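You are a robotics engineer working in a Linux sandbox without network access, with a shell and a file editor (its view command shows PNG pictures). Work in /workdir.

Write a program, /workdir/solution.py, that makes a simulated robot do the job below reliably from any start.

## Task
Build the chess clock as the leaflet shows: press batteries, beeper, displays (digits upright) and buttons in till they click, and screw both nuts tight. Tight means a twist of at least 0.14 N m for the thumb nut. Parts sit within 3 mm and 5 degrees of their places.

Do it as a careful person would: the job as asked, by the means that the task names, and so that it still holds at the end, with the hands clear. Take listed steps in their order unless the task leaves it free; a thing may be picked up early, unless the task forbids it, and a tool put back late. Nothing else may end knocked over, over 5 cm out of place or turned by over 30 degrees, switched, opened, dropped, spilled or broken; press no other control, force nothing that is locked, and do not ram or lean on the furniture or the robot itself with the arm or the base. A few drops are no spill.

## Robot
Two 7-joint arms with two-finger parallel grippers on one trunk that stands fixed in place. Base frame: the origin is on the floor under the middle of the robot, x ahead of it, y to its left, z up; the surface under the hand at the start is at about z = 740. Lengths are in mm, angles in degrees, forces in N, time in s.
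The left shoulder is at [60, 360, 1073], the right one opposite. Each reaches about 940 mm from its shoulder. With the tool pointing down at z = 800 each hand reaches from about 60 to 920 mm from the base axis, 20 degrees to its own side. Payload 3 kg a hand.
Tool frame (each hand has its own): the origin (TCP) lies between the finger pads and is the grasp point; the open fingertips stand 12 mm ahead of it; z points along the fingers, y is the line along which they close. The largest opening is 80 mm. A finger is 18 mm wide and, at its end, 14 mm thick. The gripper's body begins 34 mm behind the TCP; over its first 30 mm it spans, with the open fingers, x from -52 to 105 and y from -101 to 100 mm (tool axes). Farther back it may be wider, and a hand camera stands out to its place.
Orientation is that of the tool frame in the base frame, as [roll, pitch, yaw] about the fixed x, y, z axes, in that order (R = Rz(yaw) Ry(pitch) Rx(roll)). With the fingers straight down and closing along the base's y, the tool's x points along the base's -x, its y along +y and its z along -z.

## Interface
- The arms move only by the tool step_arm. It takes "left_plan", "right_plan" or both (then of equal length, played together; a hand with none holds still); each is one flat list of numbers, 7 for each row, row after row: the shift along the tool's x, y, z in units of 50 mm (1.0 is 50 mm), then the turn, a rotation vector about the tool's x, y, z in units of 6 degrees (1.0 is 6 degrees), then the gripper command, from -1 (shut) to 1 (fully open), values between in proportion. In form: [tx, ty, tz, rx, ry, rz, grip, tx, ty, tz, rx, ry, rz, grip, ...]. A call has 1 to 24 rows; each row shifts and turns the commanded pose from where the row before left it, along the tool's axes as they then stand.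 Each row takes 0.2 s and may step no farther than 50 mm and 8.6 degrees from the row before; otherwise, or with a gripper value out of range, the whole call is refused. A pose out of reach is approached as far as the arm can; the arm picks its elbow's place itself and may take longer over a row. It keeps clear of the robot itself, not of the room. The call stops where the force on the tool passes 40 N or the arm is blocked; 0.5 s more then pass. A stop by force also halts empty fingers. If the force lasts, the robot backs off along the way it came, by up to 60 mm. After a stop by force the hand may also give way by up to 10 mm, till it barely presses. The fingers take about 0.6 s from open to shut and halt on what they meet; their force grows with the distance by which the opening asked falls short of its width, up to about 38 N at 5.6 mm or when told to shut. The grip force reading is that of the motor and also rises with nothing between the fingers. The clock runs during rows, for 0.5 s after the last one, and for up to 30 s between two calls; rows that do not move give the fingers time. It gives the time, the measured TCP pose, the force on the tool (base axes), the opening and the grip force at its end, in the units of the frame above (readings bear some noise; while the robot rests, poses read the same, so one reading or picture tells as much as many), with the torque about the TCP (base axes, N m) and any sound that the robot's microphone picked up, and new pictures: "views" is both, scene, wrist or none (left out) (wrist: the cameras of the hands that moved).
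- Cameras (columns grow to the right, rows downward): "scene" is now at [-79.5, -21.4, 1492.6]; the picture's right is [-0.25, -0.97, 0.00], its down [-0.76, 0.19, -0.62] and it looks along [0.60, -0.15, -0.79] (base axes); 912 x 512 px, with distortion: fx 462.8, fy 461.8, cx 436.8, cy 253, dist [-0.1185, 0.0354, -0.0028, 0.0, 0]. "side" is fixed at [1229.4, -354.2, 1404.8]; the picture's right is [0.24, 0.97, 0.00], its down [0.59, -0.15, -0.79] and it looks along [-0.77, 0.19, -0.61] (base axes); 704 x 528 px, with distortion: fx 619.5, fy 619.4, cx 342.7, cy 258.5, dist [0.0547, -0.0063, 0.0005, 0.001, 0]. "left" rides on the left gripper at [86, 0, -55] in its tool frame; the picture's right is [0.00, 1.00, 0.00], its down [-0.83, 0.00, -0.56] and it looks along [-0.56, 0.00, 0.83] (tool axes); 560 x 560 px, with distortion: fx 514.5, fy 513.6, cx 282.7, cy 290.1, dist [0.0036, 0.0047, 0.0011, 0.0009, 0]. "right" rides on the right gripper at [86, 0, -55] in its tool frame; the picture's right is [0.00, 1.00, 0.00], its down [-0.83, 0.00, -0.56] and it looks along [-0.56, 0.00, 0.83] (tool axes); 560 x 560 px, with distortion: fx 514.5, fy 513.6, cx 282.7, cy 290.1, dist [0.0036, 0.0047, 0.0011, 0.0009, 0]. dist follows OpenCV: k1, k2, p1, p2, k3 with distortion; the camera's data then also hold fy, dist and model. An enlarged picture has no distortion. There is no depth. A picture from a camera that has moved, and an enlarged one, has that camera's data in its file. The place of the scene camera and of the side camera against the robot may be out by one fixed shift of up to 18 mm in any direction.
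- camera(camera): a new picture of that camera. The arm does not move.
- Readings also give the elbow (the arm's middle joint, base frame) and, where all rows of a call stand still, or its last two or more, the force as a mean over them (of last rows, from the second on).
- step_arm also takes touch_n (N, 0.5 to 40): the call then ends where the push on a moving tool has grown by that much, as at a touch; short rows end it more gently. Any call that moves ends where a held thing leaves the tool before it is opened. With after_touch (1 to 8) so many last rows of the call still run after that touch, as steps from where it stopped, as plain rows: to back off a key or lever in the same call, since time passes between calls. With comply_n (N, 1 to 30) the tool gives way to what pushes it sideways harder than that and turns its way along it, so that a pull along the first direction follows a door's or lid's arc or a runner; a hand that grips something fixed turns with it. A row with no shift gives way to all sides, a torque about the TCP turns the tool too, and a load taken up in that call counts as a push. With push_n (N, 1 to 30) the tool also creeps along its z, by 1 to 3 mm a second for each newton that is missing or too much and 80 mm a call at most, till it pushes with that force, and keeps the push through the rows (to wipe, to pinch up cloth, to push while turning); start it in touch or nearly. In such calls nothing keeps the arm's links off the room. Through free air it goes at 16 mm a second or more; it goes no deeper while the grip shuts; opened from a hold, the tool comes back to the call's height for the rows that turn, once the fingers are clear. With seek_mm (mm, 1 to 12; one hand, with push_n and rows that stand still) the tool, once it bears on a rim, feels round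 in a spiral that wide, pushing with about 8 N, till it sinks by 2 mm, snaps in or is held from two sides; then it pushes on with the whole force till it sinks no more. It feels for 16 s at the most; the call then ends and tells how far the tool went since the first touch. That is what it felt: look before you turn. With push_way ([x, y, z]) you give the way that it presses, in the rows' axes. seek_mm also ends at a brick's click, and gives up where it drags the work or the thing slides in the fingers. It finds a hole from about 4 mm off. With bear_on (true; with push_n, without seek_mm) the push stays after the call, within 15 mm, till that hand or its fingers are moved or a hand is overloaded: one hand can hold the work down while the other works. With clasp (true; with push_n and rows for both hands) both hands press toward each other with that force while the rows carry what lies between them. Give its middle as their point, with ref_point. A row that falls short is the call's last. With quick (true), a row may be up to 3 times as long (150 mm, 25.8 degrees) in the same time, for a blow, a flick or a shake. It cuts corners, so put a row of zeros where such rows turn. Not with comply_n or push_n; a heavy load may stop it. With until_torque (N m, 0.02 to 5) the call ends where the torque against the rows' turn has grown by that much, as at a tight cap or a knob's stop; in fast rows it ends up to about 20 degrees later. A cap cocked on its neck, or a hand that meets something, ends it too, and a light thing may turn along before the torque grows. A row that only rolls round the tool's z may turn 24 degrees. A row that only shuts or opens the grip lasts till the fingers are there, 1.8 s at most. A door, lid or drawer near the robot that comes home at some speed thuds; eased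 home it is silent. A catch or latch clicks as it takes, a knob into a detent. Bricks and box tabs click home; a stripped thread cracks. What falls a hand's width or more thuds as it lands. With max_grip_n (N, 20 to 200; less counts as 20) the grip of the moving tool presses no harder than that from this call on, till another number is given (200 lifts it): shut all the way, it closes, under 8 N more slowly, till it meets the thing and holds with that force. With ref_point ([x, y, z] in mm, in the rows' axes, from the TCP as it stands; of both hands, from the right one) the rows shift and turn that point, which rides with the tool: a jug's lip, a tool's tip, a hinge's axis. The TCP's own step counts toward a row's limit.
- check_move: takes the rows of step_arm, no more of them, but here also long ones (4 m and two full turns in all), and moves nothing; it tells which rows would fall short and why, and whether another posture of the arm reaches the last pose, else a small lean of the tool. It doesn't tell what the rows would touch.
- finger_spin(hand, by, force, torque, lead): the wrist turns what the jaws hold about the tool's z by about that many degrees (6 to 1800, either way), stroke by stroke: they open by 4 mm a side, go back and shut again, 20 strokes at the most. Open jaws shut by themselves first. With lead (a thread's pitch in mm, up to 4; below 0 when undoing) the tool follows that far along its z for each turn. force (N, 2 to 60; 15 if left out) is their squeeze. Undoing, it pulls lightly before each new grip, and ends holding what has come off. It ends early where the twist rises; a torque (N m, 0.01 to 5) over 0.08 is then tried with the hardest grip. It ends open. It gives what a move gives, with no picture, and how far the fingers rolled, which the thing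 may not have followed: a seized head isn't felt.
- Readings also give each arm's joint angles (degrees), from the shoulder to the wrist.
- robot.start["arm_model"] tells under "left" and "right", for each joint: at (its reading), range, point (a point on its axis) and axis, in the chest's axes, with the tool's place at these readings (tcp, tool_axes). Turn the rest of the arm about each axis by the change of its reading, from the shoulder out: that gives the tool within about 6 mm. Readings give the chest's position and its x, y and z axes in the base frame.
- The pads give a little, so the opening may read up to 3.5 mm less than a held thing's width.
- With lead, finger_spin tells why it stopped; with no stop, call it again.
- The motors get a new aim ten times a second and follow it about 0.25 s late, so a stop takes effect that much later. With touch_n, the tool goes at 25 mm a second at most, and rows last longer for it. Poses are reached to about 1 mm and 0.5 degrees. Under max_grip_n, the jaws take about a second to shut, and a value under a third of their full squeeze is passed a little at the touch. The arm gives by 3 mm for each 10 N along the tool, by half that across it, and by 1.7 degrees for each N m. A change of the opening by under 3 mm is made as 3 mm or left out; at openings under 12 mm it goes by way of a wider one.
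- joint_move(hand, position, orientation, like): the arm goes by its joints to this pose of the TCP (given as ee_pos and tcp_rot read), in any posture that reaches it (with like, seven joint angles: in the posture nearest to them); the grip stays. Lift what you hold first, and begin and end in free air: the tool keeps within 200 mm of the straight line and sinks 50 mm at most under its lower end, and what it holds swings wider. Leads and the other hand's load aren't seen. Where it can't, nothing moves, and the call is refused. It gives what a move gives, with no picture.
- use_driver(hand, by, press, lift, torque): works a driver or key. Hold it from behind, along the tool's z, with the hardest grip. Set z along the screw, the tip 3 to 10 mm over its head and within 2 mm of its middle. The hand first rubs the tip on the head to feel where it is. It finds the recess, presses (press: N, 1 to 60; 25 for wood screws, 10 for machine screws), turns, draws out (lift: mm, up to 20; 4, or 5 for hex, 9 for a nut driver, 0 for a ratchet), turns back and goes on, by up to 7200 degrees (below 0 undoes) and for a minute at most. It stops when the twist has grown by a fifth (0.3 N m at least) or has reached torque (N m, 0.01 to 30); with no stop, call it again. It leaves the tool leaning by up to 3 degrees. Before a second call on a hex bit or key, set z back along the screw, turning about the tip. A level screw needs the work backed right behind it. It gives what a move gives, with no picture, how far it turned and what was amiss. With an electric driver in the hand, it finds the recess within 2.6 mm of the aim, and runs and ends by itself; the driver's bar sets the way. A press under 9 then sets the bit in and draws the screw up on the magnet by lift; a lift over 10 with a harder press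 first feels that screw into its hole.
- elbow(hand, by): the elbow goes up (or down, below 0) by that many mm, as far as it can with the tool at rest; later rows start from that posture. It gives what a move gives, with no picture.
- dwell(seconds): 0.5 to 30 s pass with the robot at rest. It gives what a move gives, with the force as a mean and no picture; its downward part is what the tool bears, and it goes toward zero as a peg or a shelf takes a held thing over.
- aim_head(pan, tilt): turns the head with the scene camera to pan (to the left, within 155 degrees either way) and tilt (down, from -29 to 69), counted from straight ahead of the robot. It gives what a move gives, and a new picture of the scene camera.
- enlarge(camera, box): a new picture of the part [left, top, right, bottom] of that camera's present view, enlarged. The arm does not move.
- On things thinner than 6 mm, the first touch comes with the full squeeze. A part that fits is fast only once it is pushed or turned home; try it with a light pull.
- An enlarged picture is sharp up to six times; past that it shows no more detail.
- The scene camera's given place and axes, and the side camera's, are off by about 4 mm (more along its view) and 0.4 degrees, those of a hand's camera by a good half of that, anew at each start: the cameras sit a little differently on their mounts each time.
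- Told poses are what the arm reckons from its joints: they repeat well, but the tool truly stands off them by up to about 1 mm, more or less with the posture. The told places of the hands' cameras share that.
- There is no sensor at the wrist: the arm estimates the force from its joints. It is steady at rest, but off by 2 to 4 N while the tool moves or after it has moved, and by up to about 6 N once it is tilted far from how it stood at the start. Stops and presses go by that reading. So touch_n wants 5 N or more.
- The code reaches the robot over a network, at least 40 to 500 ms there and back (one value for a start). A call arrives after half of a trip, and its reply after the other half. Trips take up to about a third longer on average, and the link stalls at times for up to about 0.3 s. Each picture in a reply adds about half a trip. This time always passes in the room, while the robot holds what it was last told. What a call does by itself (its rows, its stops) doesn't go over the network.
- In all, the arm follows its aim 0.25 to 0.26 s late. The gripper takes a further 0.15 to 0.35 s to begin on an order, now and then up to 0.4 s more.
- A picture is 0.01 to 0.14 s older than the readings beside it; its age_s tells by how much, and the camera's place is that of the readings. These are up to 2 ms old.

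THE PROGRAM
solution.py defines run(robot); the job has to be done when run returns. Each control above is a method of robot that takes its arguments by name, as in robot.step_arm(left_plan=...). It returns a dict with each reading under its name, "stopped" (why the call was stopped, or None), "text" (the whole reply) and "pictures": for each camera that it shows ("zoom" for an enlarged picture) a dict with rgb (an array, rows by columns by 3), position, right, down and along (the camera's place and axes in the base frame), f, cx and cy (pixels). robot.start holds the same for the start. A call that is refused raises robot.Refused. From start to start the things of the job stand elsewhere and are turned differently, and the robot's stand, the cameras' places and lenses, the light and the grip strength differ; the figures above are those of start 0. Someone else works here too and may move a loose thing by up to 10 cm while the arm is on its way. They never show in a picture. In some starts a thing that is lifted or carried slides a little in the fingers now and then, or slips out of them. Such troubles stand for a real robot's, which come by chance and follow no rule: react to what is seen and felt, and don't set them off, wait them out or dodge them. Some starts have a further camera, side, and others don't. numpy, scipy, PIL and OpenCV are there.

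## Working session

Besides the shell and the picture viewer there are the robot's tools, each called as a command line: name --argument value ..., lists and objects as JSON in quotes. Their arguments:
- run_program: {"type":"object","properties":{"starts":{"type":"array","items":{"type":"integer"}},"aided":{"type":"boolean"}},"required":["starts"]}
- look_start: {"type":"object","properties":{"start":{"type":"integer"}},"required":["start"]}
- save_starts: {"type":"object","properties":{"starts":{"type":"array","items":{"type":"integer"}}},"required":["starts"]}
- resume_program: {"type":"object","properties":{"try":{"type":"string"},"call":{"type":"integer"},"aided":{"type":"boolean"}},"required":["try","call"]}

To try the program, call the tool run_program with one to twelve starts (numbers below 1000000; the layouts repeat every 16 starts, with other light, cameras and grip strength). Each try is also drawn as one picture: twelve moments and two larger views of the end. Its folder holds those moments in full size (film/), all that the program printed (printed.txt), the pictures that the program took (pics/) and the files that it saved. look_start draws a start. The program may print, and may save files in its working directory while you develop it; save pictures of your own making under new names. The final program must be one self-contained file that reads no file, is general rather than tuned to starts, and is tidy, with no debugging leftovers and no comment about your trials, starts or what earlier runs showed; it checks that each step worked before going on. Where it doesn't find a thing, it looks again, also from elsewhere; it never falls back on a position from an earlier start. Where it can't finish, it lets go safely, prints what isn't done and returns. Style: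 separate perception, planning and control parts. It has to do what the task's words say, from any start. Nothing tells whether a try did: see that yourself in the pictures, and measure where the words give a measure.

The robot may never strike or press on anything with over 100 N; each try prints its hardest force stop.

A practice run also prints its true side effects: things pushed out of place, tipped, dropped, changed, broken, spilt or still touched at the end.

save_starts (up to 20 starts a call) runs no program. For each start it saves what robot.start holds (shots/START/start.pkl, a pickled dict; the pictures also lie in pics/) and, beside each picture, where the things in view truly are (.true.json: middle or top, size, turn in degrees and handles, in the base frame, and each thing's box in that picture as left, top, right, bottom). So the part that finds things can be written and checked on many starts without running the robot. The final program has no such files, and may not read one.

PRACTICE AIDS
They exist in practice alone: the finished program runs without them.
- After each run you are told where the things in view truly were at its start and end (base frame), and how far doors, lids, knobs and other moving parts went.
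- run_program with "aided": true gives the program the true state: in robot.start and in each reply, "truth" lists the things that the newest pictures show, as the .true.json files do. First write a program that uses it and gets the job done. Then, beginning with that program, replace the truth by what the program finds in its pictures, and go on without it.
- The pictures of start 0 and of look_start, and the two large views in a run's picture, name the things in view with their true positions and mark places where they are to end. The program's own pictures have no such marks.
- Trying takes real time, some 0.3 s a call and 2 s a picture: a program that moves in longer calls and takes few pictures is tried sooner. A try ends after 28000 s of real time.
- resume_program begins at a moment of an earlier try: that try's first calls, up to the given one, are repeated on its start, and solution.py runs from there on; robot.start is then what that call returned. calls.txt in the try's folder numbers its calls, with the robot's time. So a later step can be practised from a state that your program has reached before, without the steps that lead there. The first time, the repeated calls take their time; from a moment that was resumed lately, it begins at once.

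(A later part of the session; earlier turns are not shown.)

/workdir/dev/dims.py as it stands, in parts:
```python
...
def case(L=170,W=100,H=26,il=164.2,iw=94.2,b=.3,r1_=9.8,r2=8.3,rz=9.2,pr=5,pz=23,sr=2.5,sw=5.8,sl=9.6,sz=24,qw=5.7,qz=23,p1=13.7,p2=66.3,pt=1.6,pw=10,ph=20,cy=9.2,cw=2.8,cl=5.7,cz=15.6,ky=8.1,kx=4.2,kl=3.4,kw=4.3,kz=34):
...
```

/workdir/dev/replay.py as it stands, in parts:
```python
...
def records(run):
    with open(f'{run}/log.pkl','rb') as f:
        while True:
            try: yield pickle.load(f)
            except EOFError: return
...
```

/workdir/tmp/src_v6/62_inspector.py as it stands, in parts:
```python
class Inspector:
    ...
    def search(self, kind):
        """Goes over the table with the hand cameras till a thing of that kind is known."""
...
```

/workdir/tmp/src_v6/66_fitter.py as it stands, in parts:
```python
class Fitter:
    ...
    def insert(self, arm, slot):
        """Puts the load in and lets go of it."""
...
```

```bash
cd /workdir; cat > dev/drops.py <<'E'
import sys,glob,re,pickle,numpy as np; sys.path.insert(0,'/workdir/dev')
from replay import records
out=[]
for run in sorted(glob.glob('/workdir/runs/0[34][0-9]_start*')):
    try: N=open(run+'/notes.txt').read().split('\n')
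    except: continue
    idx=[i for i,l in enumerate(N) if ' SB ' in l and 'left the tool' in l]
    if not idx: continue
    L={n:(name,k,r) for n,name,k,r in records(run)}
    for i in idx:
        n=int(N[i][1:N[i].index(']')]); arm=re.search('the (left|right) arm',N[i])[1]
        g=[l for l in N[:i] if ' grip ' in l][-1]; kind=re.search(r'grip \w+ ([a-z ]+) \d',g)[1]
        p=np.array(L[n][2][arm+'_ee_pos'])
        T0=[t for m in range(n,0,-1) if m in L and isinstance(L[m][2],dict) and L[m][0]=='aim_head' for t in [L[m][2].get('truth')]][:1]
        T1=[t for m in range(n,n+30) if m in L and isinstance(L[m][2],dict) and L[m][0]=='aim_head' for t in [L[m][2].get('truth')]][:1]
        if not T1 or not T1[0] or not T0 or not T0[0]: continue
        key=kind.split()[-1] if 'plunger' not in kind else kind
        old=[np.array(t['centre']) for t in T0[0] if key in t['name']]; case=[np.array(t['centre']) for t in T1[0] if 'case' in t['name']]
        new=[np.array(t['centre']) for t in T1[0] if key in t['name']]
        new=[c for c in new if all(np.linalg.norm(c-o)>8 for o in old) and (c[2]<765 or not case or np.linalg.norm((c-case[0])[:2])>60)] or new
        d=min((np.linalg.norm((c-p)[:2]) for c in new),default=-1)
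        out.append((kind,round(p[2]-740),round(d),run[-12:]))
for k in sorted({o[0] for o in out}): print(k,sorted((h,d) for kk,h,d,_ in out if kk==k))
E
python dev/drops.py
```

```text
battery [(45, 1), (47, 3), (84, 12), (85, 95), (105, 32), (135, 9)]
beeper [(166, 186)]
black plunger [(135, 30), (141, 25), (148, 82), (150, 16)]
board [(116, 57)]
button [(47, 2), (61, 4), (84, 55), (106, 45), (108, 40), (110, 165), (122, 1062), (130, 115)]
cover [(100, 12), (100, 17), (108, 4), (114, 50), (117, 26)]
display [(60, 5), (94, 46), (100, 24), (102, 32), (130, 31)]
nut [(52, 3), (53, 373), (93, 287), (94, 122), (119, 26)]
white plunger [(69, 2), (105, 1)]
```

```bash
cd /workdir; python - <<'E'
import cv2,numpy as np
ims=[]
for r,n,box in (('103','0138',(690,110,1000,260)),('75','0242',(640,110,950,300)),('79','0011',(640,110,950,300))):
    im=cv2.imread(f'runs/047_start{r}/o{n}_survey.jpg'); s=im.shape[1]/1368
    x0,y0,x1,y1=[int(v*s) for v in (620,90,1020,330)]; ims.append(cv2.resize(im[y0:y1,x0:x1],(600,360)))
cv2.imwrite('tmp/a.png',np.hstack(ims))
E
```

```text
(no output)
```

View /workdir/tmp/a.png

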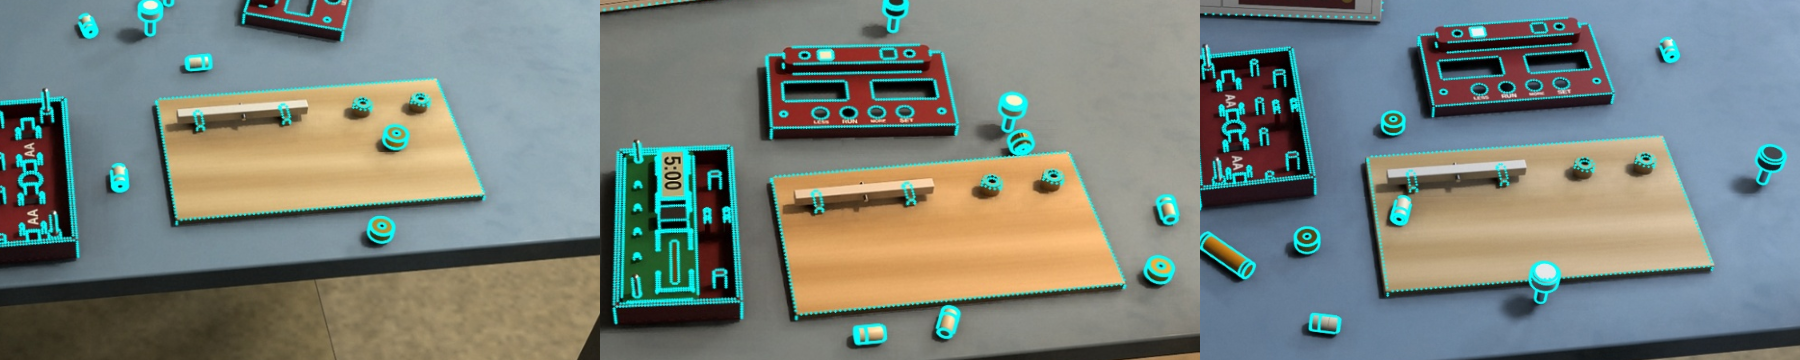

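```bash
cd /workdir; cat > tmp/t.py <<'E'
import sys,glob,re,pickle,numpy as np; sys.path.insert(0,'/workdir/dev')
from replay import records
for run in sorted(glob.glob('/workdir/runs/0[34][0-9]_start*')):
    try: N=open(run+'/notes.txt').read().split('\n')
    except: continue
    idx=[i for i,l in enumerate(N) if ' SB ' in l and 'left the tool' in l]
    if not idx: continue
    L={n:(name,k,r) for n,name,k,r in records(run)}
    for i in idx:
        n=int(N[i][1:N[i].index(']')]); arm=re.search('the (left|right) arm',N[i])[1]
        g=[l for l in N[:i] if ' grip ' in l][-1]; kind=re.search(r'grip \w+ ([a-z ]+) \d',g)[1]; n0=int(g[1:g.index(']')])
        if kind not in('button','nut','beeper','battery'): continue
        p=np.array(L[n][2][arm+'_ee_pos']); p0=np.array(L[n0][2][arm+'_ee_pos'])
        print(kind[:4],n-n0,'calls',round(L[n][2]['time_s']-L[n0][2]['time_s'],1),'s','from h',round(p0[2]-740),'to',round(p[2]-740),'xy',round(np.linalg.norm((p-p0)[:2])),end=' | ')
E
python tmp/t.py; echo; grep -n "def long_tray_shape" -A12 src/25_parts.py; cat src/28_palette.py; cat dev/surveys.py | head -40
```

```text
butt 5 calls 9.4 s from h 13 to 130 xy 160 | beep 88 calls 131.8 s from h 19 to 166 xy 313 | batt 4 calls 8.3 s from h 15 to 135 xy 26 | nut 2 calls 4.4 s from h 18 to 119 xy 145 | butt 2 calls 3.5 s from h 16 to 84 xy 18 | batt 2 calls 5.9 s from h 14 to 84 xy 107 | butt 11 calls 18.8 s from h 140 to 61 xy 139 | nut 2 calls 2.8 s from h 20 to 53 xy 1 | butt 2 calls 2.6 s from h 14 to 47 xy 1 | nut 2 calls 2.7 s from h 19 to 94 xy 0 | batt 2 calls 6.1 s from h 16 to 105 xy 136 | butt 2 calls 4.5 s from h 29 to 122 xy 98 | nut 7 calls 12.1 s from h 19 to 52 xy 251 | batt 1 calls 1.2 s from h 16 to 45 xy 1 | batt 1 calls 1.5 s from h 16 to 47 xy 0 | nut 2 calls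 2.6 s from h 18 to 93 xy 0 | butt 2 calls 5.3 s from h 15 to 110 xy 84 | butt 2 calls 2.9 s from h 27 to 108 xy 49 | butt 2 calls 3.2 s from h 29 to 106 xy 46 | batt 2 calls 2.9 s from h 15 to 85 xy 1 | 
146:def long_tray_shape():
147-    shape = Shape("wood", 4.0)
148-    shape.block(0, 0, 270, 150, 0, 8)
149-    for x in (-100, -20):
150-        shape.block(x, 38, 6, 20, 8, 15)
151-    for x in (53, 108):
152-        shape.lathe(x, 38, [(8, 8), (8, 18)], [1])
153-        shape.spot(x, 38, 4.5, 18, "any")
154-    return shape
155-
156-
157-def leaflet_shape():
158-    """The printed plate, with its origin at the middle of its foot."""
# ======================================================================================
# Perception: colours, pictures, and the finding and fitting of shapes in them
# ======================================================================================

# Shades of each colour, as tints (see below) relative to the table's: weight, middle, spread.
SHADES = [
    ("table", 0.77, (0.004, -0.002, -0.04), (0.019, 0.016, 0.21)),
    ("table", 0.23, (0.009, -0.009, -0.35), (0.024, 0.018, 0.36)),
    ("wood", 0.44, (0.342, -0.456, 0.09), (0.020, 0.027, 0.18)),
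    ("wood", 0.39, (0.311, -0.396, 0.08), (0.018, 0.029, 0.27)),
    ("wood", 0.17, (0.360, -0.489, -0.72), (0.040, 0.074, 0.44)),
    ("red", 0.28, (0.643, -0.110, -0.41), (0.166, 0.020, 0.29)),
    ("red", 0.40, (1.053, -0.092, -0.64), (0.107, 0.020, 0.21)),
    ("red", 0.33, (1.107, -0.038, -1.49), (0.379, 0.058, 0.39)),
    ("green", 0.20, (-0.224, -0.383, -0.25), (0.122, 0.078, 0.28)),
    ("green", 0.35, (-0.656, -0.614, -0.71), (0.102, 0.048, 0.19)),
    ("green", 0.44, (-0.904, -0.694, -0.89), (0.053, 0.026, 0.18)),
    ("glass", 0.46, (0.109, -0.259, 0.27), (0.016, 0.029, 0.18)),
    ("glass", 0.54, (0.098, -0.279, 0.12), (0.016, 0.018, 0.23)),
    ("black", 0.45, (0.167, -0.111, -0.90), (0.028, 0.024, 0.30)),
    ("black", 0.21, (0.262, -0.268, -1.37), (0.127, 0.118, 0.37)),
    ("black", 0.33, (0.016, -0.002, -1.57), (0.048, 0.037, 0.30)),
    ("orange", 0.38, (0.555, -0.871, -0.16), (0.037, 0.191, 0.29)),
    ("orange", 0.62, (0.623, -1.532, -0.56), (0.023, 0.243, 0.29)),
    ("brass", 0.49, (0.415, -1.109, -0.35), (0.024, 0.100, 0.31)),
    ("brass", 0.27, (0.240, -0.904, -0.87), (0.034, 0.162, 0.19)),
    ("brass", 0.24, (0.449, -1.316, -1.03), (0.059, 0.120, 0.30)),
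    ("brass", 0.10, (0.200, -0.700, 0.60), (0.040, 0.200, 0.25)),
    ("cream", 0.47, (0.209, -0.257, 0.38), (0.015, 0.020, 0.22)),
    ("cream", 0.36, (0.210, -0.266, 0.22), (0.017, 0.021, 0.25)),
    ("cream", 0.18, (0.165, -0.214, -0.39), (0.053, 0.063, 0.27)),
    ("white", 0.65, (0.181, -0.162, 0.45), (0.016, 0.016, 0.22)),
    ("white", 0.17, (0.206, -0.183, -0.21), (0.078, 0.061, 0.27)),
    ("white", 0.18, (0.297, -0.340, -0.37), (0.019, 0.030, 0.17)),
]
# How far the second colour passes for the first, as it does in shade or in glare.
LIKENESS = {
    ("white", "cream"): 0.7, ("cream", "white"): 0.7, ("glass", "white"): 0.6, ("glass", "cream"): 0.5,
    ("paper", "white"): 1.0, ("paper", "cream"): 1.0, ("paper", "wood"): 0.7, ("paper", "black"): 0.7,
}
COLOURS = list(dict.fromkeys(name for name, *_ in [*SHADES, *LIKENESS]))


def tints(rgb):
    """Red against green, blue against green, and brightness, all as logarithms."""
    log = np.log(np.asarray(rgb, np.float32) + 6)
    return np.stack([log[..., 0] - log[..., 1], log[..., 2] - log[..., 1], log.mean(-1)], -1)


class Palette:
    """Tells colours apart for one camera, whose cast it takes from the blue table."""

    MIDDLES = np.array([middle for _, _, middle, _ in SHADES], np.float32)
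    SPREADS = np.array([spread for *_, spread in SHADES], np.float32)
    WEIGHTS = np.array([weight for _, weight, *_ in SHADES], np.float32)
    MEMBERS = np.array([[LIKENESS.get((colour, name), name == colour) for colour in COLOURS]
                        for name, *_ in SHADES], np.float32)

    def __init__(self, rgb):
        pixels = tints(cv2.blur(rgb, (5, 5))[::3, ::3]).reshape(-1, 3)
        pixels = pixels[pixels[:, 2] > np.percentile(pixels[:, 2], 90) - 0.9]
        blueness = pixels[:, 1] - pixels[:, 0]
        self.cast = np.median(pixels[np.abs(blueness - np.percentile(blueness, 90)) < 0.03], axis=0)
        for _ in range(3):
            near = np.linalg.norm(pixels[:, :2] - self.cast[:2], axis=1) < 0.05
            self.cast = np.median(pixels[near], axis=0)

    def shares(self, rgb):
        """For each pixel, how well it passes for each of COLOURS."""
        tint = (tints(rgb) - self.cast).reshape(-1, 3)
        sharp = self.SPREADS ** -2
        square = tint ** 2 @ sharp.T - 2 * tint @ (self.MIDDLES * sharp).T + (self.MIDDLES ** 2 * sharp).sum(1)
        density = (1 + square / 7) ** -5 * self.WEIGHTS / self.SPREADS.prod(1)
        return (density @ self.MEMBERS / (density.sum(1, keepdims=True) + 0.3)).reshape(*np.shape(rgb)[:-1], -1)


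def colour_weights(names, own):
    """Turns colour names into weights on COLOURS; the ground round a part is 'not its own'."""
    weights = (np.asarray(names)[..., None] == np.array(COLOURS)).astype(np.float32)
    weights[np.isin(names, ("", "other")), COLOURS.index(own)] = -1
    return weights


"""Benchmark of World.survey on dumped surveys: surveys.py [pattern]"""
import sys; sys.path.insert(0,'/workdir/dev')
import os; os.environ['OMP_NUM_THREADS']=os.environ['OPENBLAS_NUM_THREADS']='1'
from dumps import *
from lg import records
import multiprocessing as mp
cv2.setNumThreads(1)
NAMES={'circuit board':'board','clock cover':'cover','clock display':'display','push button':'button','thumb nut':'nut','clock case':'case'}
def truth_at(d,n):
    T=None
    for i,name,k,r in records(d+'/log.pkl'):
        if i>n: break
        if isinstance(r,dict) and r.get('truth') and name=='aim_head': T=r['truth']
    return T
def world_of(f):
    d=pickle.load(open(f,'rb')); V=[mkview(v) for v in d['views']]; W=World([])
    for n,p,R in d['seated']: W.seat(next(s for s in SLOTS if s.name==n),Pose(p,R))
    return W,V
def one(f):
    n=int(os.path.basename(f)[1:5]); T=truth_at(os.path.dirname(f),n); W,V=world_of(f); t0=time.time()
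    RAW['survey'](W,*V); dt=time.time()-t0; out=[]
    C=next((np.array(t['centre']) for t in T if t['name']=='clock case'),None)
    left=[t for t in W.things if t.kind in PARTS]
    for t in T:
        k=NAMES.get(t['name'],t['name']); c=np.array(t['centre'])
        if k=='case':
            if W.clock.pose is None or np.linalg.norm(W.clock.centre[:2]-c[:2])>25: out.append('MISS case')
            continue
        m=[x for x in left if x.kind.name==k and np.linalg.norm(x.centre[:2]-c[:2])<25]
        if m:
            x=min(m,key=lambda x:np.linalg.norm(x.centre-c)); left.remove(x)
            if k in('display','board','cover') and abs(x.pose.tilt-t['tilt'])>30: out.append(f'TILT {k}')
        elif not any(s.kind.name==k for s in W.seated) or np.linalg.norm(c[:2]-C[:2])>85: out.append(f'miss {k}{[int(v) for v in c]}')
    nuts=[x for x in left if x.kind is NUT]
    out+=[f'FALSE {x.kind.name}{[int(v) for v in x.centre]}' for x in left if x not in nuts[:1]]
    out+=[f'no {k.name}' for k in (LEAFLET,*TRAYS,NUT) if W.unseen(k)]
    for x in W.of_kind(*TRAYS):
        if abs(wrap(x.pose.yaw+90))>10: out.append(f'YAW {x.kind.name} {x.pose.yaw:.0f}')
    for x in W.of_kind(LEAFLET): out.append(f'#{x.pose.p[0]:.0f},{x.pose.p[1]:.0f},{x.pose.yaw:.0f}')
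    return f,out,dt
```

```bash
cd /workdir; ls; cat dev/mk.sh; wc -l src/*; python dev/unused.py
```

```text
d0763_m.pkl
d0923_m.pkl
dev
o0763_m_white_plunger.jpg
o0923_m_black_plunger.jpg
pics
runs
shots
solution.py
src
start0
tmp
#!/bin/bash
# usage: mk.sh extra.py  -> solution.py = src + extra
cd /workdir; cat src/*.py "$@" > solution.py
    18 src/00_head.py
   102 src/10_geometry.py
   188 src/20_shape.py
   193 src/25_parts.py
    61 src/26_kinds.py
    35 src/27_slots.py
    83 src/28_palette.py
   252 src/30_view.py
   174 src/32_search.py
    39 src/34_calibrate.py
   275 src/36_world.py
    98 src/50_kin.py
    99 src/52_grasps.py
   311 src/54_planner.py
   233 src/60_control.py
   165 src/62_inspector.py
   133 src/64_handler.py
   118 src/66_fitter.py
   125 src/70_job.py
  2702 total
long calibrate 36
```

```bash
cd /workdir; cat src/00_head.py src/10_geometry.py src/20_shape.py src/25_parts.py
```

```text
"""Builds the chess clock of the leaflet with a two-armed robot.

Lengths are in mm, angles in degrees, forces in N.  The file has five parts: geometry,
shapes (what the parts look like), perception, planning and control; the job itself is
at the end.
"""

import contextlib
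import copy
import copy
import functools
import itertools

import cv2
import numpy as np
from scipy.spatial.transform import Rotation


# ======================================================================================
# Geometry
# ======================================================================================

X_AXIS, Y_AXIS, Z_AXIS = np.eye(3)


def unit(v):
    v = np.asarray(v, float)
    return v / np.maximum(np.linalg.norm(v, axis=-1, keepdims=True), 1e-9)


def turn(rotvec):
    """Rotation matrix of a rotation vector in degrees."""
    return Rotation.from_rotvec(np.asarray(rotvec, float), degrees=True).as_matrix()


def turn_of(rot):
    """Rotation vector, in degrees, of a rotation matrix."""
    return Rotation.from_matrix(rot).as_rotvec(degrees=True)


def angle_between(a, b):
    return float(np.degrees(np.arccos(np.clip(unit(a) @ unit(b), -1.0, 1.0))))


def wrap(angle, period=360.0):
    return (angle + period / 2) % period - period / 2


def heading(v):
    return float(np.degrees(np.arctan2(v[1], v[0])))


def level(angle):
    """Horizontal unit vector with the given heading."""
    return np.array([np.cos(np.radians(angle)), np.sin(np.radians(angle)), 0.0])


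def shortest_turn(a, b):
    """The smallest rotation that takes direction a to direction b."""
    axis = np.cross(unit(a), unit(b))
    if np.linalg.norm(axis) < 1e-9:
        axis = np.cross(a, X_AXIS if abs(unit(a)[0]) < 0.9 else Y_AXIS)
    return turn(unit(axis) * angle_between(a, b))


class Pose:
    """A rigid transform: position p and rotation matrix R."""

    def __init__(self, p=(0, 0, 0), rot=None):
        self.p = np.array(p, float)
        self.R = np.eye(3) if rot is None else np.array(rot, float)

    def __matmul__(self, other):
        return Pose(self.R @ other.p + self.p, self.R @ other.R)

    def __call__(self, points):
        return np.asarray(points, float) @ self.R.T + self.p

    def inverse(self):
        return Pose(-self.R.T @ self.p, self.R.T)

    def shifted(self, shift):
        return Pose(self.p + np.asarray(shift, float), self.R)

    def lifted(self, height):
        return self.shifted([0, 0, height])

    def advanced(self, distance):
        """Shifted along its own z."""
        return self.shifted(self.R[:, 2] * distance)

    def nudged(self, step):
        """Shifted by step[:3] and turned about its own origin by step[3:] (outer axes)."""
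        return Pose(self.p + step[:3], turn(step[3:]) @ self.R)

    def offset_from(self, other):
        """The step for which other.nudged(step) is this pose."""
        return np.r_[self.p - other.p, turn_of(self.R @ other.R.T)]

    def towards(self, other, share):
        return self.nudged(other.offset_from(self) * share)

    @property
    def yaw(self):
        return heading(self.R[:, 0])

    @property
    def tilt(self):
        return angle_between(self.R[:, 2], Z_AXIS)


def flat_pose(p, yaw):
    return Pose(p, turn([0, 0, yaw]))


def tool_axes(yaw, lean=0.0):
    """Fingers down. At yaw 0 the hand camera is nearest the robot; lean raises the camera."""
    return turn([0, 0, yaw]) @ np.diag([-1.0, 1.0, -1.0]) @ turn([0, lean, 0])


# ======================================================================================
# Shapes: the edges, the bulk and the colours of every part, each in its own frame
# ======================================================================================


class Shape:
    """Sampled edges to match against pictures, and coloured boxes and upright rods as bulk."""

    def __init__(self, colour, spacing):
        self.colour, self.spacing = colour, spacing
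        self.points, self.tangents = np.zeros((0, 3)), np.zeros((0, 3))
        self.fillets = np.zeros((0, 3))     # from each point to the axis of its edge's rounding
        self.curve_of = np.zeros(0, int)
        self.flanks = []                    # x, y, (radius, z), (radius, z)
        self.boxes = np.zeros((0, 2, 3))    # lowest and highest corner
        self.rods = np.zeros((0, 5))        # x, y, radius, lowest z, highest z
        self.box_colours, self.rod_colours = [], []
        self.marks = []                     # a dark and a light point, to tell its ends apart

    def _curve(self, points, tangents, fillets=0.0):
        number = self.curve_of.max(initial=-1) + 1
        self.points = np.vstack([self.points, points])
        self.tangents = np.vstack([self.tangents, tangents])
        self.fillets = np.vstack([self.fillets, np.zeros_like(points) + fillets])
        self.curve_of = np.r_[self.curve_of, np.full(len(points), number)]

    def _shares(self, length):
        count = max(2, int(round(length / self.spacing)))
        return (np.arange(count) + 1.0) / (count + 1)

    def line(self, a, b, fillet=0.0):
        a, b = np.array(a, float), np.array(b, float)
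        shares = self._shares(np.linalg.norm(b - a))
        self._curve(a + shares[:, None] * (b - a), np.tile(unit(b - a), (len(shares), 1)), fillet)

    def rect(self, x, y, length, width, z, corner=0.0, radius=0.0):
        """A level rectangle; its edges are rounded as a top's, or with a radius below zero as a bottom's."""
        dx, dy = length / 2, width / 2
        for side in (-1, 1):
            inward = -side * abs(radius)
            self.line([x - dx + corner, y + side * dy, z], [x + dx - corner, y + side * dy, z], [0, inward, -radius])
            self.line([x + side * dx, y - dy + corner, z], [x + side * dx, y + dy - corner, z], [inward, 0, -radius])

    def ring(self, x, y, radius, z):
        count = max(12, int(2 * np.pi * radius / self.spacing))
        angles = np.arange(count) * 2 * np.pi / count
        cos, sin, zero = np.cos(angles), np.sin(angles), np.zeros(count)
        self._curve(np.c_[x + radius * cos, y + radius * sin, zero + z], np.c_[-sin, cos, zero])

    def uprights(self, x, y, length, width, low, high, radius=0.0):
        for sx, sy in itertools.product((-1, 1), repeat=2):
            place = [x + sx * length / 2, y + sy * width / 2]
            self.line([*place, low], [*place, high], [-sx * radius, -sy * radius, 0])

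    def box(self, x, y, length, width, low, high, colour=None):
        corners = [[x - length / 2, y - width / 2, low], [x + length / 2, y + width / 2, high]]
        self.boxes = np.concatenate([self.boxes, [corners]])
        self.box_colours.append(colour or self.colour)

    def rod(self, x, y, radius, low, high, colour=None):
        self.rods = np.vstack([self.rods, [x, y, radius, low, high]])
        self.rod_colours.append(colour or self.colour)

    def block(self, x, y, length, width, low, high, colour=None, radius=0.0):
        """A box with its top and upright edges, rounded to that radius."""
        self.box(x, y, length, width, low, high, colour)
        self.rect(x, y, length, width, high, radius=radius)
        self.uprights(x, y, length, width, low, high, radius)

    def patch(self, x, y, length, width, z, colour):
        """A rectangle of another colour on a top face."""
        self.box(x, y, length, width, z - 0.05, z + 0.05, colour)
        self.rect(x, y, length, width, z)

    def spot(self, x, y, radius, z, colour):
        """A circle of another colour, or the mouth of a hole, on a top or bottom face."""
        self.rod(x, y, radius, z - 0.05, z + 0.05, colour)
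        self.ring(x, y, radius, z)

    def lathe(self, x, y, profile, rims, colour=None):
        """A solid of revolution from (radius, z) corners, z rising; rims are those that show."""
        for index in rims:
            self.ring(x, y, *profile[index])
        for (r0, z0), (r1, z1) in zip(profile, profile[1:]):
            if z1 > z0:
                self.rod(x, y, min(r0, r1), z0, z1, colour)
            if z1 - z0 > 1.5:
                self.flanks.append((x, y, (r0, z0), (r1, z1)))

    def include(self, other, pose):
        """Adds another shape at a pose that is square to this one's axes, or nearly so."""
        for number in np.unique(other.curve_of):
            own = other.curve_of == number
            self._curve(pose(other.points[own]), other.tangents[own] @ pose.R.T, other.fillets[own] @ pose.R.T)
        boxes = list(zip(other.boxes, other.box_colours))
        for (x, y, radius, low, high), colour in zip(other.rods, other.rod_colours):
            if pose.tilt < 10:
                self.rod(*pose([x, y, 0])[:2], radius, low + pose.p[2], high + pose.p[2], colour)
            else:
                half = 0.8 * radius
                boxes.append((np.array([[x - half, y - half, low], [x + half, y + half, high]]), colour))
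        for corners, colour in boxes:
            middle, size = pose(corners.mean(0)), np.abs(pose.R.round()) @ (corners[1] - corners[0])
            self.box(*middle[:2], *size[:2], middle[2] - size[2] / 2, middle[2] + size[2] / 2, colour)
        if pose.tilt < 10:
            self.flanks += [(*pose([x, y, 0])[:2], (r0, z0 + pose.p[2]), (r1, z1 + pose.p[2]))
                            for x, y, (r0, z0), (r1, z1) in other.flanks]

    def probes(self):
        """Points on the edges and corners, for measuring gaps."""
        corners = [list(itertools.product(*box.T)) for box in self.boxes]
        rims = [[x, y, z] + radius * level(angle) for x, y, radius, *heights in self.rods
                for z in heights for angle in range(0, 360, 45)]
        return np.vstack([self.points[::2], *corners, *rims])

    def bounds(self):
        """The lowest and highest corner of a box round the whole shape."""
        x, y, radius, low, high = self.rods.T
        corners = np.vstack([*self.boxes, np.c_[x - radius, y - radius, low],
                             np.c_[x + radius, y + radius, high]])
        return corners.min(0), corners.max(0)

    @property
    def corners(self):
        return np.array(list(itertools.product(*zip(*self.bounds))))

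    def edges(self, eye):
        """Points and tangents of all edges and of the flanks' outlines, and how far rounding shifts each."""
        across = unit(np.cross(self.tangents, self.points - eye))
        facing = (across * self.fillets).sum(1, keepdims=True)
        radius = np.linalg.norm(self.fillets, axis=1, keepdims=True) / np.sqrt(2)
        shifts = np.where(np.abs(facing) > radius, self.fillets - np.sign(facing) * radius * across, 0.3 * self.fillets)
        points, tangents = [self.points], [self.tangents]
        for x, y, (r0, z0), (r1, z1) in self.flanks:
            sight = eye - [x, y, z0]
            cosine = (r0 + (r1 - r0) / (z1 - z0) * sight[2]) / max(np.hypot(sight[0], sight[1]), 1e-6)
            shares = self._shares(z1 - z0)[:, None]
            for side in (-1, 1) if abs(cosine) < 0.9 else ():
                out = level(heading(sight) + side * np.degrees(np.arccos(cosine)))
                a, b = [x, y, z0] + r0 * out, [x, y, z1] + r1 * out
                points.append(a + shares * (b - a))
                tangents.append(np.tile(unit(b - a), (len(shares), 1)))
        points = np.vstack(points)
        return points, np.vstack(tangents), np.pad(shifts, ((0, len(points) - len(shifts)), (0, 0)))

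    def entries(self, eye, rays, skin=0.0):
        """For each ray and each solid, less its skin, how far along the ray it begins."""
        rays = np.where(np.abs(rays) < 1e-9, 1e-9, rays)
        low, high = self.boxes[:, 0] + skin - eye, self.boxes[:, 1] - skin - eye
        enter, leave = 0.0, np.where((low < high).all(1), np.inf, -np.inf)
        for axis in range(3):
            near, far = low[:, axis] / rays[:, axis, None], high[:, axis] / rays[:, axis, None]
            enter, leave = np.maximum(enter, np.minimum(near, far)), np.minimum(leave, np.maximum(near, far))
        boxes = np.where(enter < leave, enter, np.inf)
        start = eye[:2] - self.rods[:, :2]
        a = (rays[:, :2] ** 2).sum(1)[:, None]
        b = rays[:, :2] @ start.T
        square = b * b - a * ((start ** 2).sum(1) - (self.rods[:, 2] - skin) ** 2)
        root = np.sqrt(np.maximum(square, 0))
        low, high = self.rods[:, 3] + skin - eye[2], self.rods[:, 4] - skin - eye[2]
        near, far = low / rays[:, 2:], high / rays[:, 2:]
        enter = np.maximum(np.maximum((-b - root) / a, np.minimum(near, far)), 0)
        leave = np.minimum((-b + root) / a, np.maximum(near, far))
        return np.hstack([boxes, np.where((enter < leave) & (low < high), enter, np.inf)])

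    def hides(self, eye, points, skin=0.12):
        """Which points lie behind the bulk as seen from eye."""
        return (self.entries(eye, points - eye, skin) < 1).any(1)

    def colours_along(self, eye, rays):
        """The name of the colour that each ray meets; an empty one where it passes by."""
        entries = self.entries(eye, rays)
        names = np.array(self.box_colours + self.rod_colours)
        return np.where(np.isfinite(entries).any(1), names[entries.argmin(1)], "")

    def distance(self, points):
        """How far each point is from the bulk; below zero inside it."""
        middle, half = self.boxes.mean(1), (self.boxes[:, 1] - self.boxes[:, 0]) / 2
        beyond = np.abs(points[:, None] - middle) - half
        boxes = np.linalg.norm(np.maximum(beyond, 0), axis=2) + np.minimum(beyond.max(2), 0)
        radial = np.linalg.norm(points[:, None, :2] - self.rods[:, :2], axis=2) - self.rods[:, 2]
        axial = np.maximum(self.rods[:, 3] - points[:, 2:], points[:, 2:] - self.rods[:, 4])
        rods = np.hypot(np.maximum(radial, 0), np.maximum(axial, 0)) + np.minimum(np.maximum(radial, axial), 0)
        return np.hstack([boxes, rods]).min(1)


def case_shape():
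    """Origin under the middle; x to the clock's right, y to its back."""
    shape = Shape("red", 2.5)
    shape.box(0, 0, 170, 100, 0, 6)
    shape.rect(0, 0, 169.9, 99.9, 26)
    shape.rect(0, 0, 164.1, 94.1, 26)
    shape.uprights(0, 0, 169.9, 99.9, 2, 26)
    shape.ring(0, -14, 10.15, 10)
    shape.ring(0, -14, 8.2, 10)
    for side in (-1, 1):
        shape.box(0, side * 48.5, 170, 3, 0, 26)
        shape.box(side * 83.5, 0, 3, 100, 0, 26)
        shape.lathe(side * 73, -32, [(5, 6), (5, 23)], [1])
        shape.lathe(side * 73, -32, [(2.5, 23), (2.5, 47.5), (1.5, 49)], [], "any")
        shape.block(side * 54, 34, 5.8, 9.6, 6, 24)
        shape.box(0, 34 + side * 8.1, 11.8, 4.3, 6, 27.8)
        for x in (20, 73):
            shape.block(side * x, 12, 5.7, 5.7, 6, 23)
        for x in (13.6, 66.4):
            shape.block(side * x, -14, 1.75, 10, 6, 19.9, "any")
        for x in (23, 57):
            shape.box(side * x, -14, 5.7, 20, 6, 7, "black")
            for y in (-23.2, -4.8):
                shape.block(side * x, y, 5.7, 2.8, 6, 15.6, "black")
        for y in (25.9, 42.1):
            shape.block(side * 4.2, y, 3.4, 4.3, 27.8, 34)
    return shape


def cover_shape():
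    shape = Shape("red", 2.5)
    shape.block(0, 0, 170, 100, 0, 15)
    shape.box(0, 34, 128, 24, 15, 28)
    shape.box(0, 34, 140, 12, 15, 28)
    for z in (15, 28):
        shape.rect(0, 34, 139.8, 23.9, z, 7)
    for side, colour in ((-1, "white"), (1, "black")):
        shape.patch(side * 42, -2, 60.4, 26.4, 15, "other")
        shape.patch(side * 30, 34, 14, 14, 28, colour)
        shape.spot(side * 50, 34, 4.6, 28, "other")
        for x, radius in ((13, 7.4), (39, 7.4), (73, 3)):
            shape.spot(side * x, -32, radius, 15, "other")
    return shape


def board_shape():
    shape = Shape("green", 2.0)
    shape.box(0, 0, 160, 60, 0, 2)
    shape.rect(0, 0, 160, 60, 2, 3)
    shape.block(0, 12, 15.9, 24.1, 2, 14, "black", 0.5)
    for side in (-1, 1):
        shape.spot(side * 73, -18, 3, 2, "other")
        shape.patch(side * 42, 12, 44, 6, 2, "brass")
        for x in (13, 39):
            shape.lathe(side * x, -18, [(2.5, 2), (2.5, 8), (1.6, 9)], [2], "any")
        for end in (-1, 1):
            shape.block(side * 42 + end * 30.3, 12, 2, 28.6, 2, 5, "black")
            for y in (-1.3, 25.3):
                shape.block(side * 42 + end * 20.8, y, 18, 2, 2, 5, "black")
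    return shape


def display_shape():
    """Its marks lie on strokes of "5:00" where the face would be blank if it were upside down."""
    shape = Shape("black", 1.5)
    shape.block(0, 0, 58, 24, 0, 14, radius=1.1)
    shape.rect(0, 0, 58, 24, 0, radius=-1.1)
    shape.patch(0, 0, 54.9, 20.9, 14, "glass")
    shape.box(0, 0, 40, 15, 14, 14.1, "any")
    for x, y in ((6.6, 1.8), (17.6, 2.0), (10.8, -3.0), (-14.0, 1.2)):
        shape.marks.append(([x, y, 14.2], [-x, -y, 14.2]))
    return shape


def battery_shape():
    shape = Shape("orange", 1.2)
    shape.lathe(0, 0, [(7.25, -21), (7.25, 21)], [0, 1])
    shape.lathe(0, 0, [(7.25, -25.05), (7.25, -21)], [0], "any")
    shape.lathe(0, 0, [(7.25, 21), (7.25, 25.05)], [1], "any")
    for end in (-1, 1):
        shape.ring(0, 0, 6.9, end * 25.1)
    return shape


def beeper_shape():
    shape = Shape("black", 1.0)
    shape.lathe(0, 0, [(7.4, 0), (8, 1), (8, 14.3), (7.4, 15)], [1, 2, 3])
    shape.spot(0, 0, 1.6, 15, "any")
    shape.marks = [(4 * level(angle) + 15.2 * Z_AXIS, 15.2 * Z_AXIS) for angle in range(0, 360, 90)]
    return shape


GROOVE_Z = 7.05


def button_shape():
    """The hole is at the lower end, and a fine groove runs round it."""
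    shape = Shape("cream", 0.8)
    shape.lathe(0, 0, [(6.1, 0), (6.5, 0.4), (6.5, 20), (5.05, 22)], [0, 1, 3])
    shape.spot(0, 0, 3.5, 0, "any")
    shape.ring(0, 0, 6.5, GROOVE_Z)
    for angle in range(0, 360, 60):
        shape.marks.append((level(angle) - 0.2 * Z_AXIS, 4.8 * level(angle) - 0.2 * Z_AXIS))
    return shape


def nut_shape():
    shape = Shape("brass", 1.0)
    shape.lathe(0, 0, [(5.8, 0), (5.8, 4.1), (9.9, 4.1), (9.9, 13.5), (9.55, 14)], [0, 2, 3, 4])
    for z in (0, 14):
        shape.spot(0, 0, 2.8, z, "any")
    return shape


def plunger_shape(colour):
    shape = Shape(colour, 1.0)
    shape.lathe(0, 0, [(3, 0), (4, 1.3), (4, 25)], [1], "any")
    shape.lathe(0, 0, [(11, 25), (11, 35), (9, 37)], [0, 1, 2])
    return shape


def rocker_shape():
    """Origin in the middle of the axle, which runs along y."""
    shape = Shape("white", 2.0)
    shape.block(0, 0, 119.9, 9.9, -5, 5, radius=0.75)
    shape.rect(0, 0, 119.9, 9.9, -5, radius=-0.75)
    shape.box(0, 0, 4, 20, -2, 2, "any")
    shape.spacing = 0.6
    for x, z, side in itertools.product((-2, 2), (-2, 2), (-1, 1)):
        shape.line([x, side * 5, z], [x, side * 9.5, z], [-x, 0, -z])
    return shape


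def square_tray_shape():
    shape = Shape("wood", 4.0)
    shape.block(0, 0, 220, 210, 0, 8)
    for x in (-57, 57):
        shape.block(x, 63, 7.5, 48, 8, 17)
    for x in (-58, 39):
        shape.block(x, 1, 40, 14, 8, 12)
    for x, y in itertools.product((-68, 9), (-39.3, -58)):
        shape.block(x, y, 30, 3, 8, 12)
    return shape


def long_tray_shape():
    shape = Shape("wood", 4.0)
    shape.block(0, 0, 270, 150, 0, 8)
    for x in (-100, -20):
        shape.block(x, 38, 6, 20, 8, 15)
    for x in (53, 108):
        shape.lathe(x, 38, [(8, 8), (8, 18)], [1])
        shape.spot(x, 38, 4.5, 18, "any")
    return shape


def leaflet_shape():
    """The printed plate, with its origin at the middle of its foot."""
    shape = Shape("paper", 8.0)
    shape.box(0, 151, 423, 302, -3, 0)
    shape.rect(0, 151, 423, 302, 0)
    shape.box(0, 150, 380, 250, 0, 0.1, "any")
    return shape


FINGERTIP = 12.0


@functools.cache
def fingers_shape(opening):
    """The two fingers in the tool frame."""
    shape = Shape("black", 2.5)
    for side in (-1, 1):
        for width, inner, outer, low, high in ((18, 0, 14, -6, FINGERTIP), (20, 5, 20, -15, -6), (22, 7, 25, -34, -15)):
            shape.block(0, side * (opening + inner + outer) / 2, width, outer - inner, low, high)
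    return shape


@functools.cache
def hand_shape(opening):
    """The fingers with the gripper's body, its camera and the wrist."""
    shape = Shape("black", 10.0)
    shape.include(fingers_shape(opening), Pose())
    shape.block(0, 0, 46, 202, -44, -34)
    shape.block(0, 0, 62, 202, -112, -44)
    shape.block(-40, 0, 24, 40, -86, -45)
    shape.block(93, 0, 32, 30, -88, -52)
    shape.block(55, 0, 60, 12, -102, -70)
    shape.block(0, 0, 96, 184, -150, -112)
    shape.lathe(0, 0, [(65, -270), (65, -150)], [0, 1])
    return shape
```

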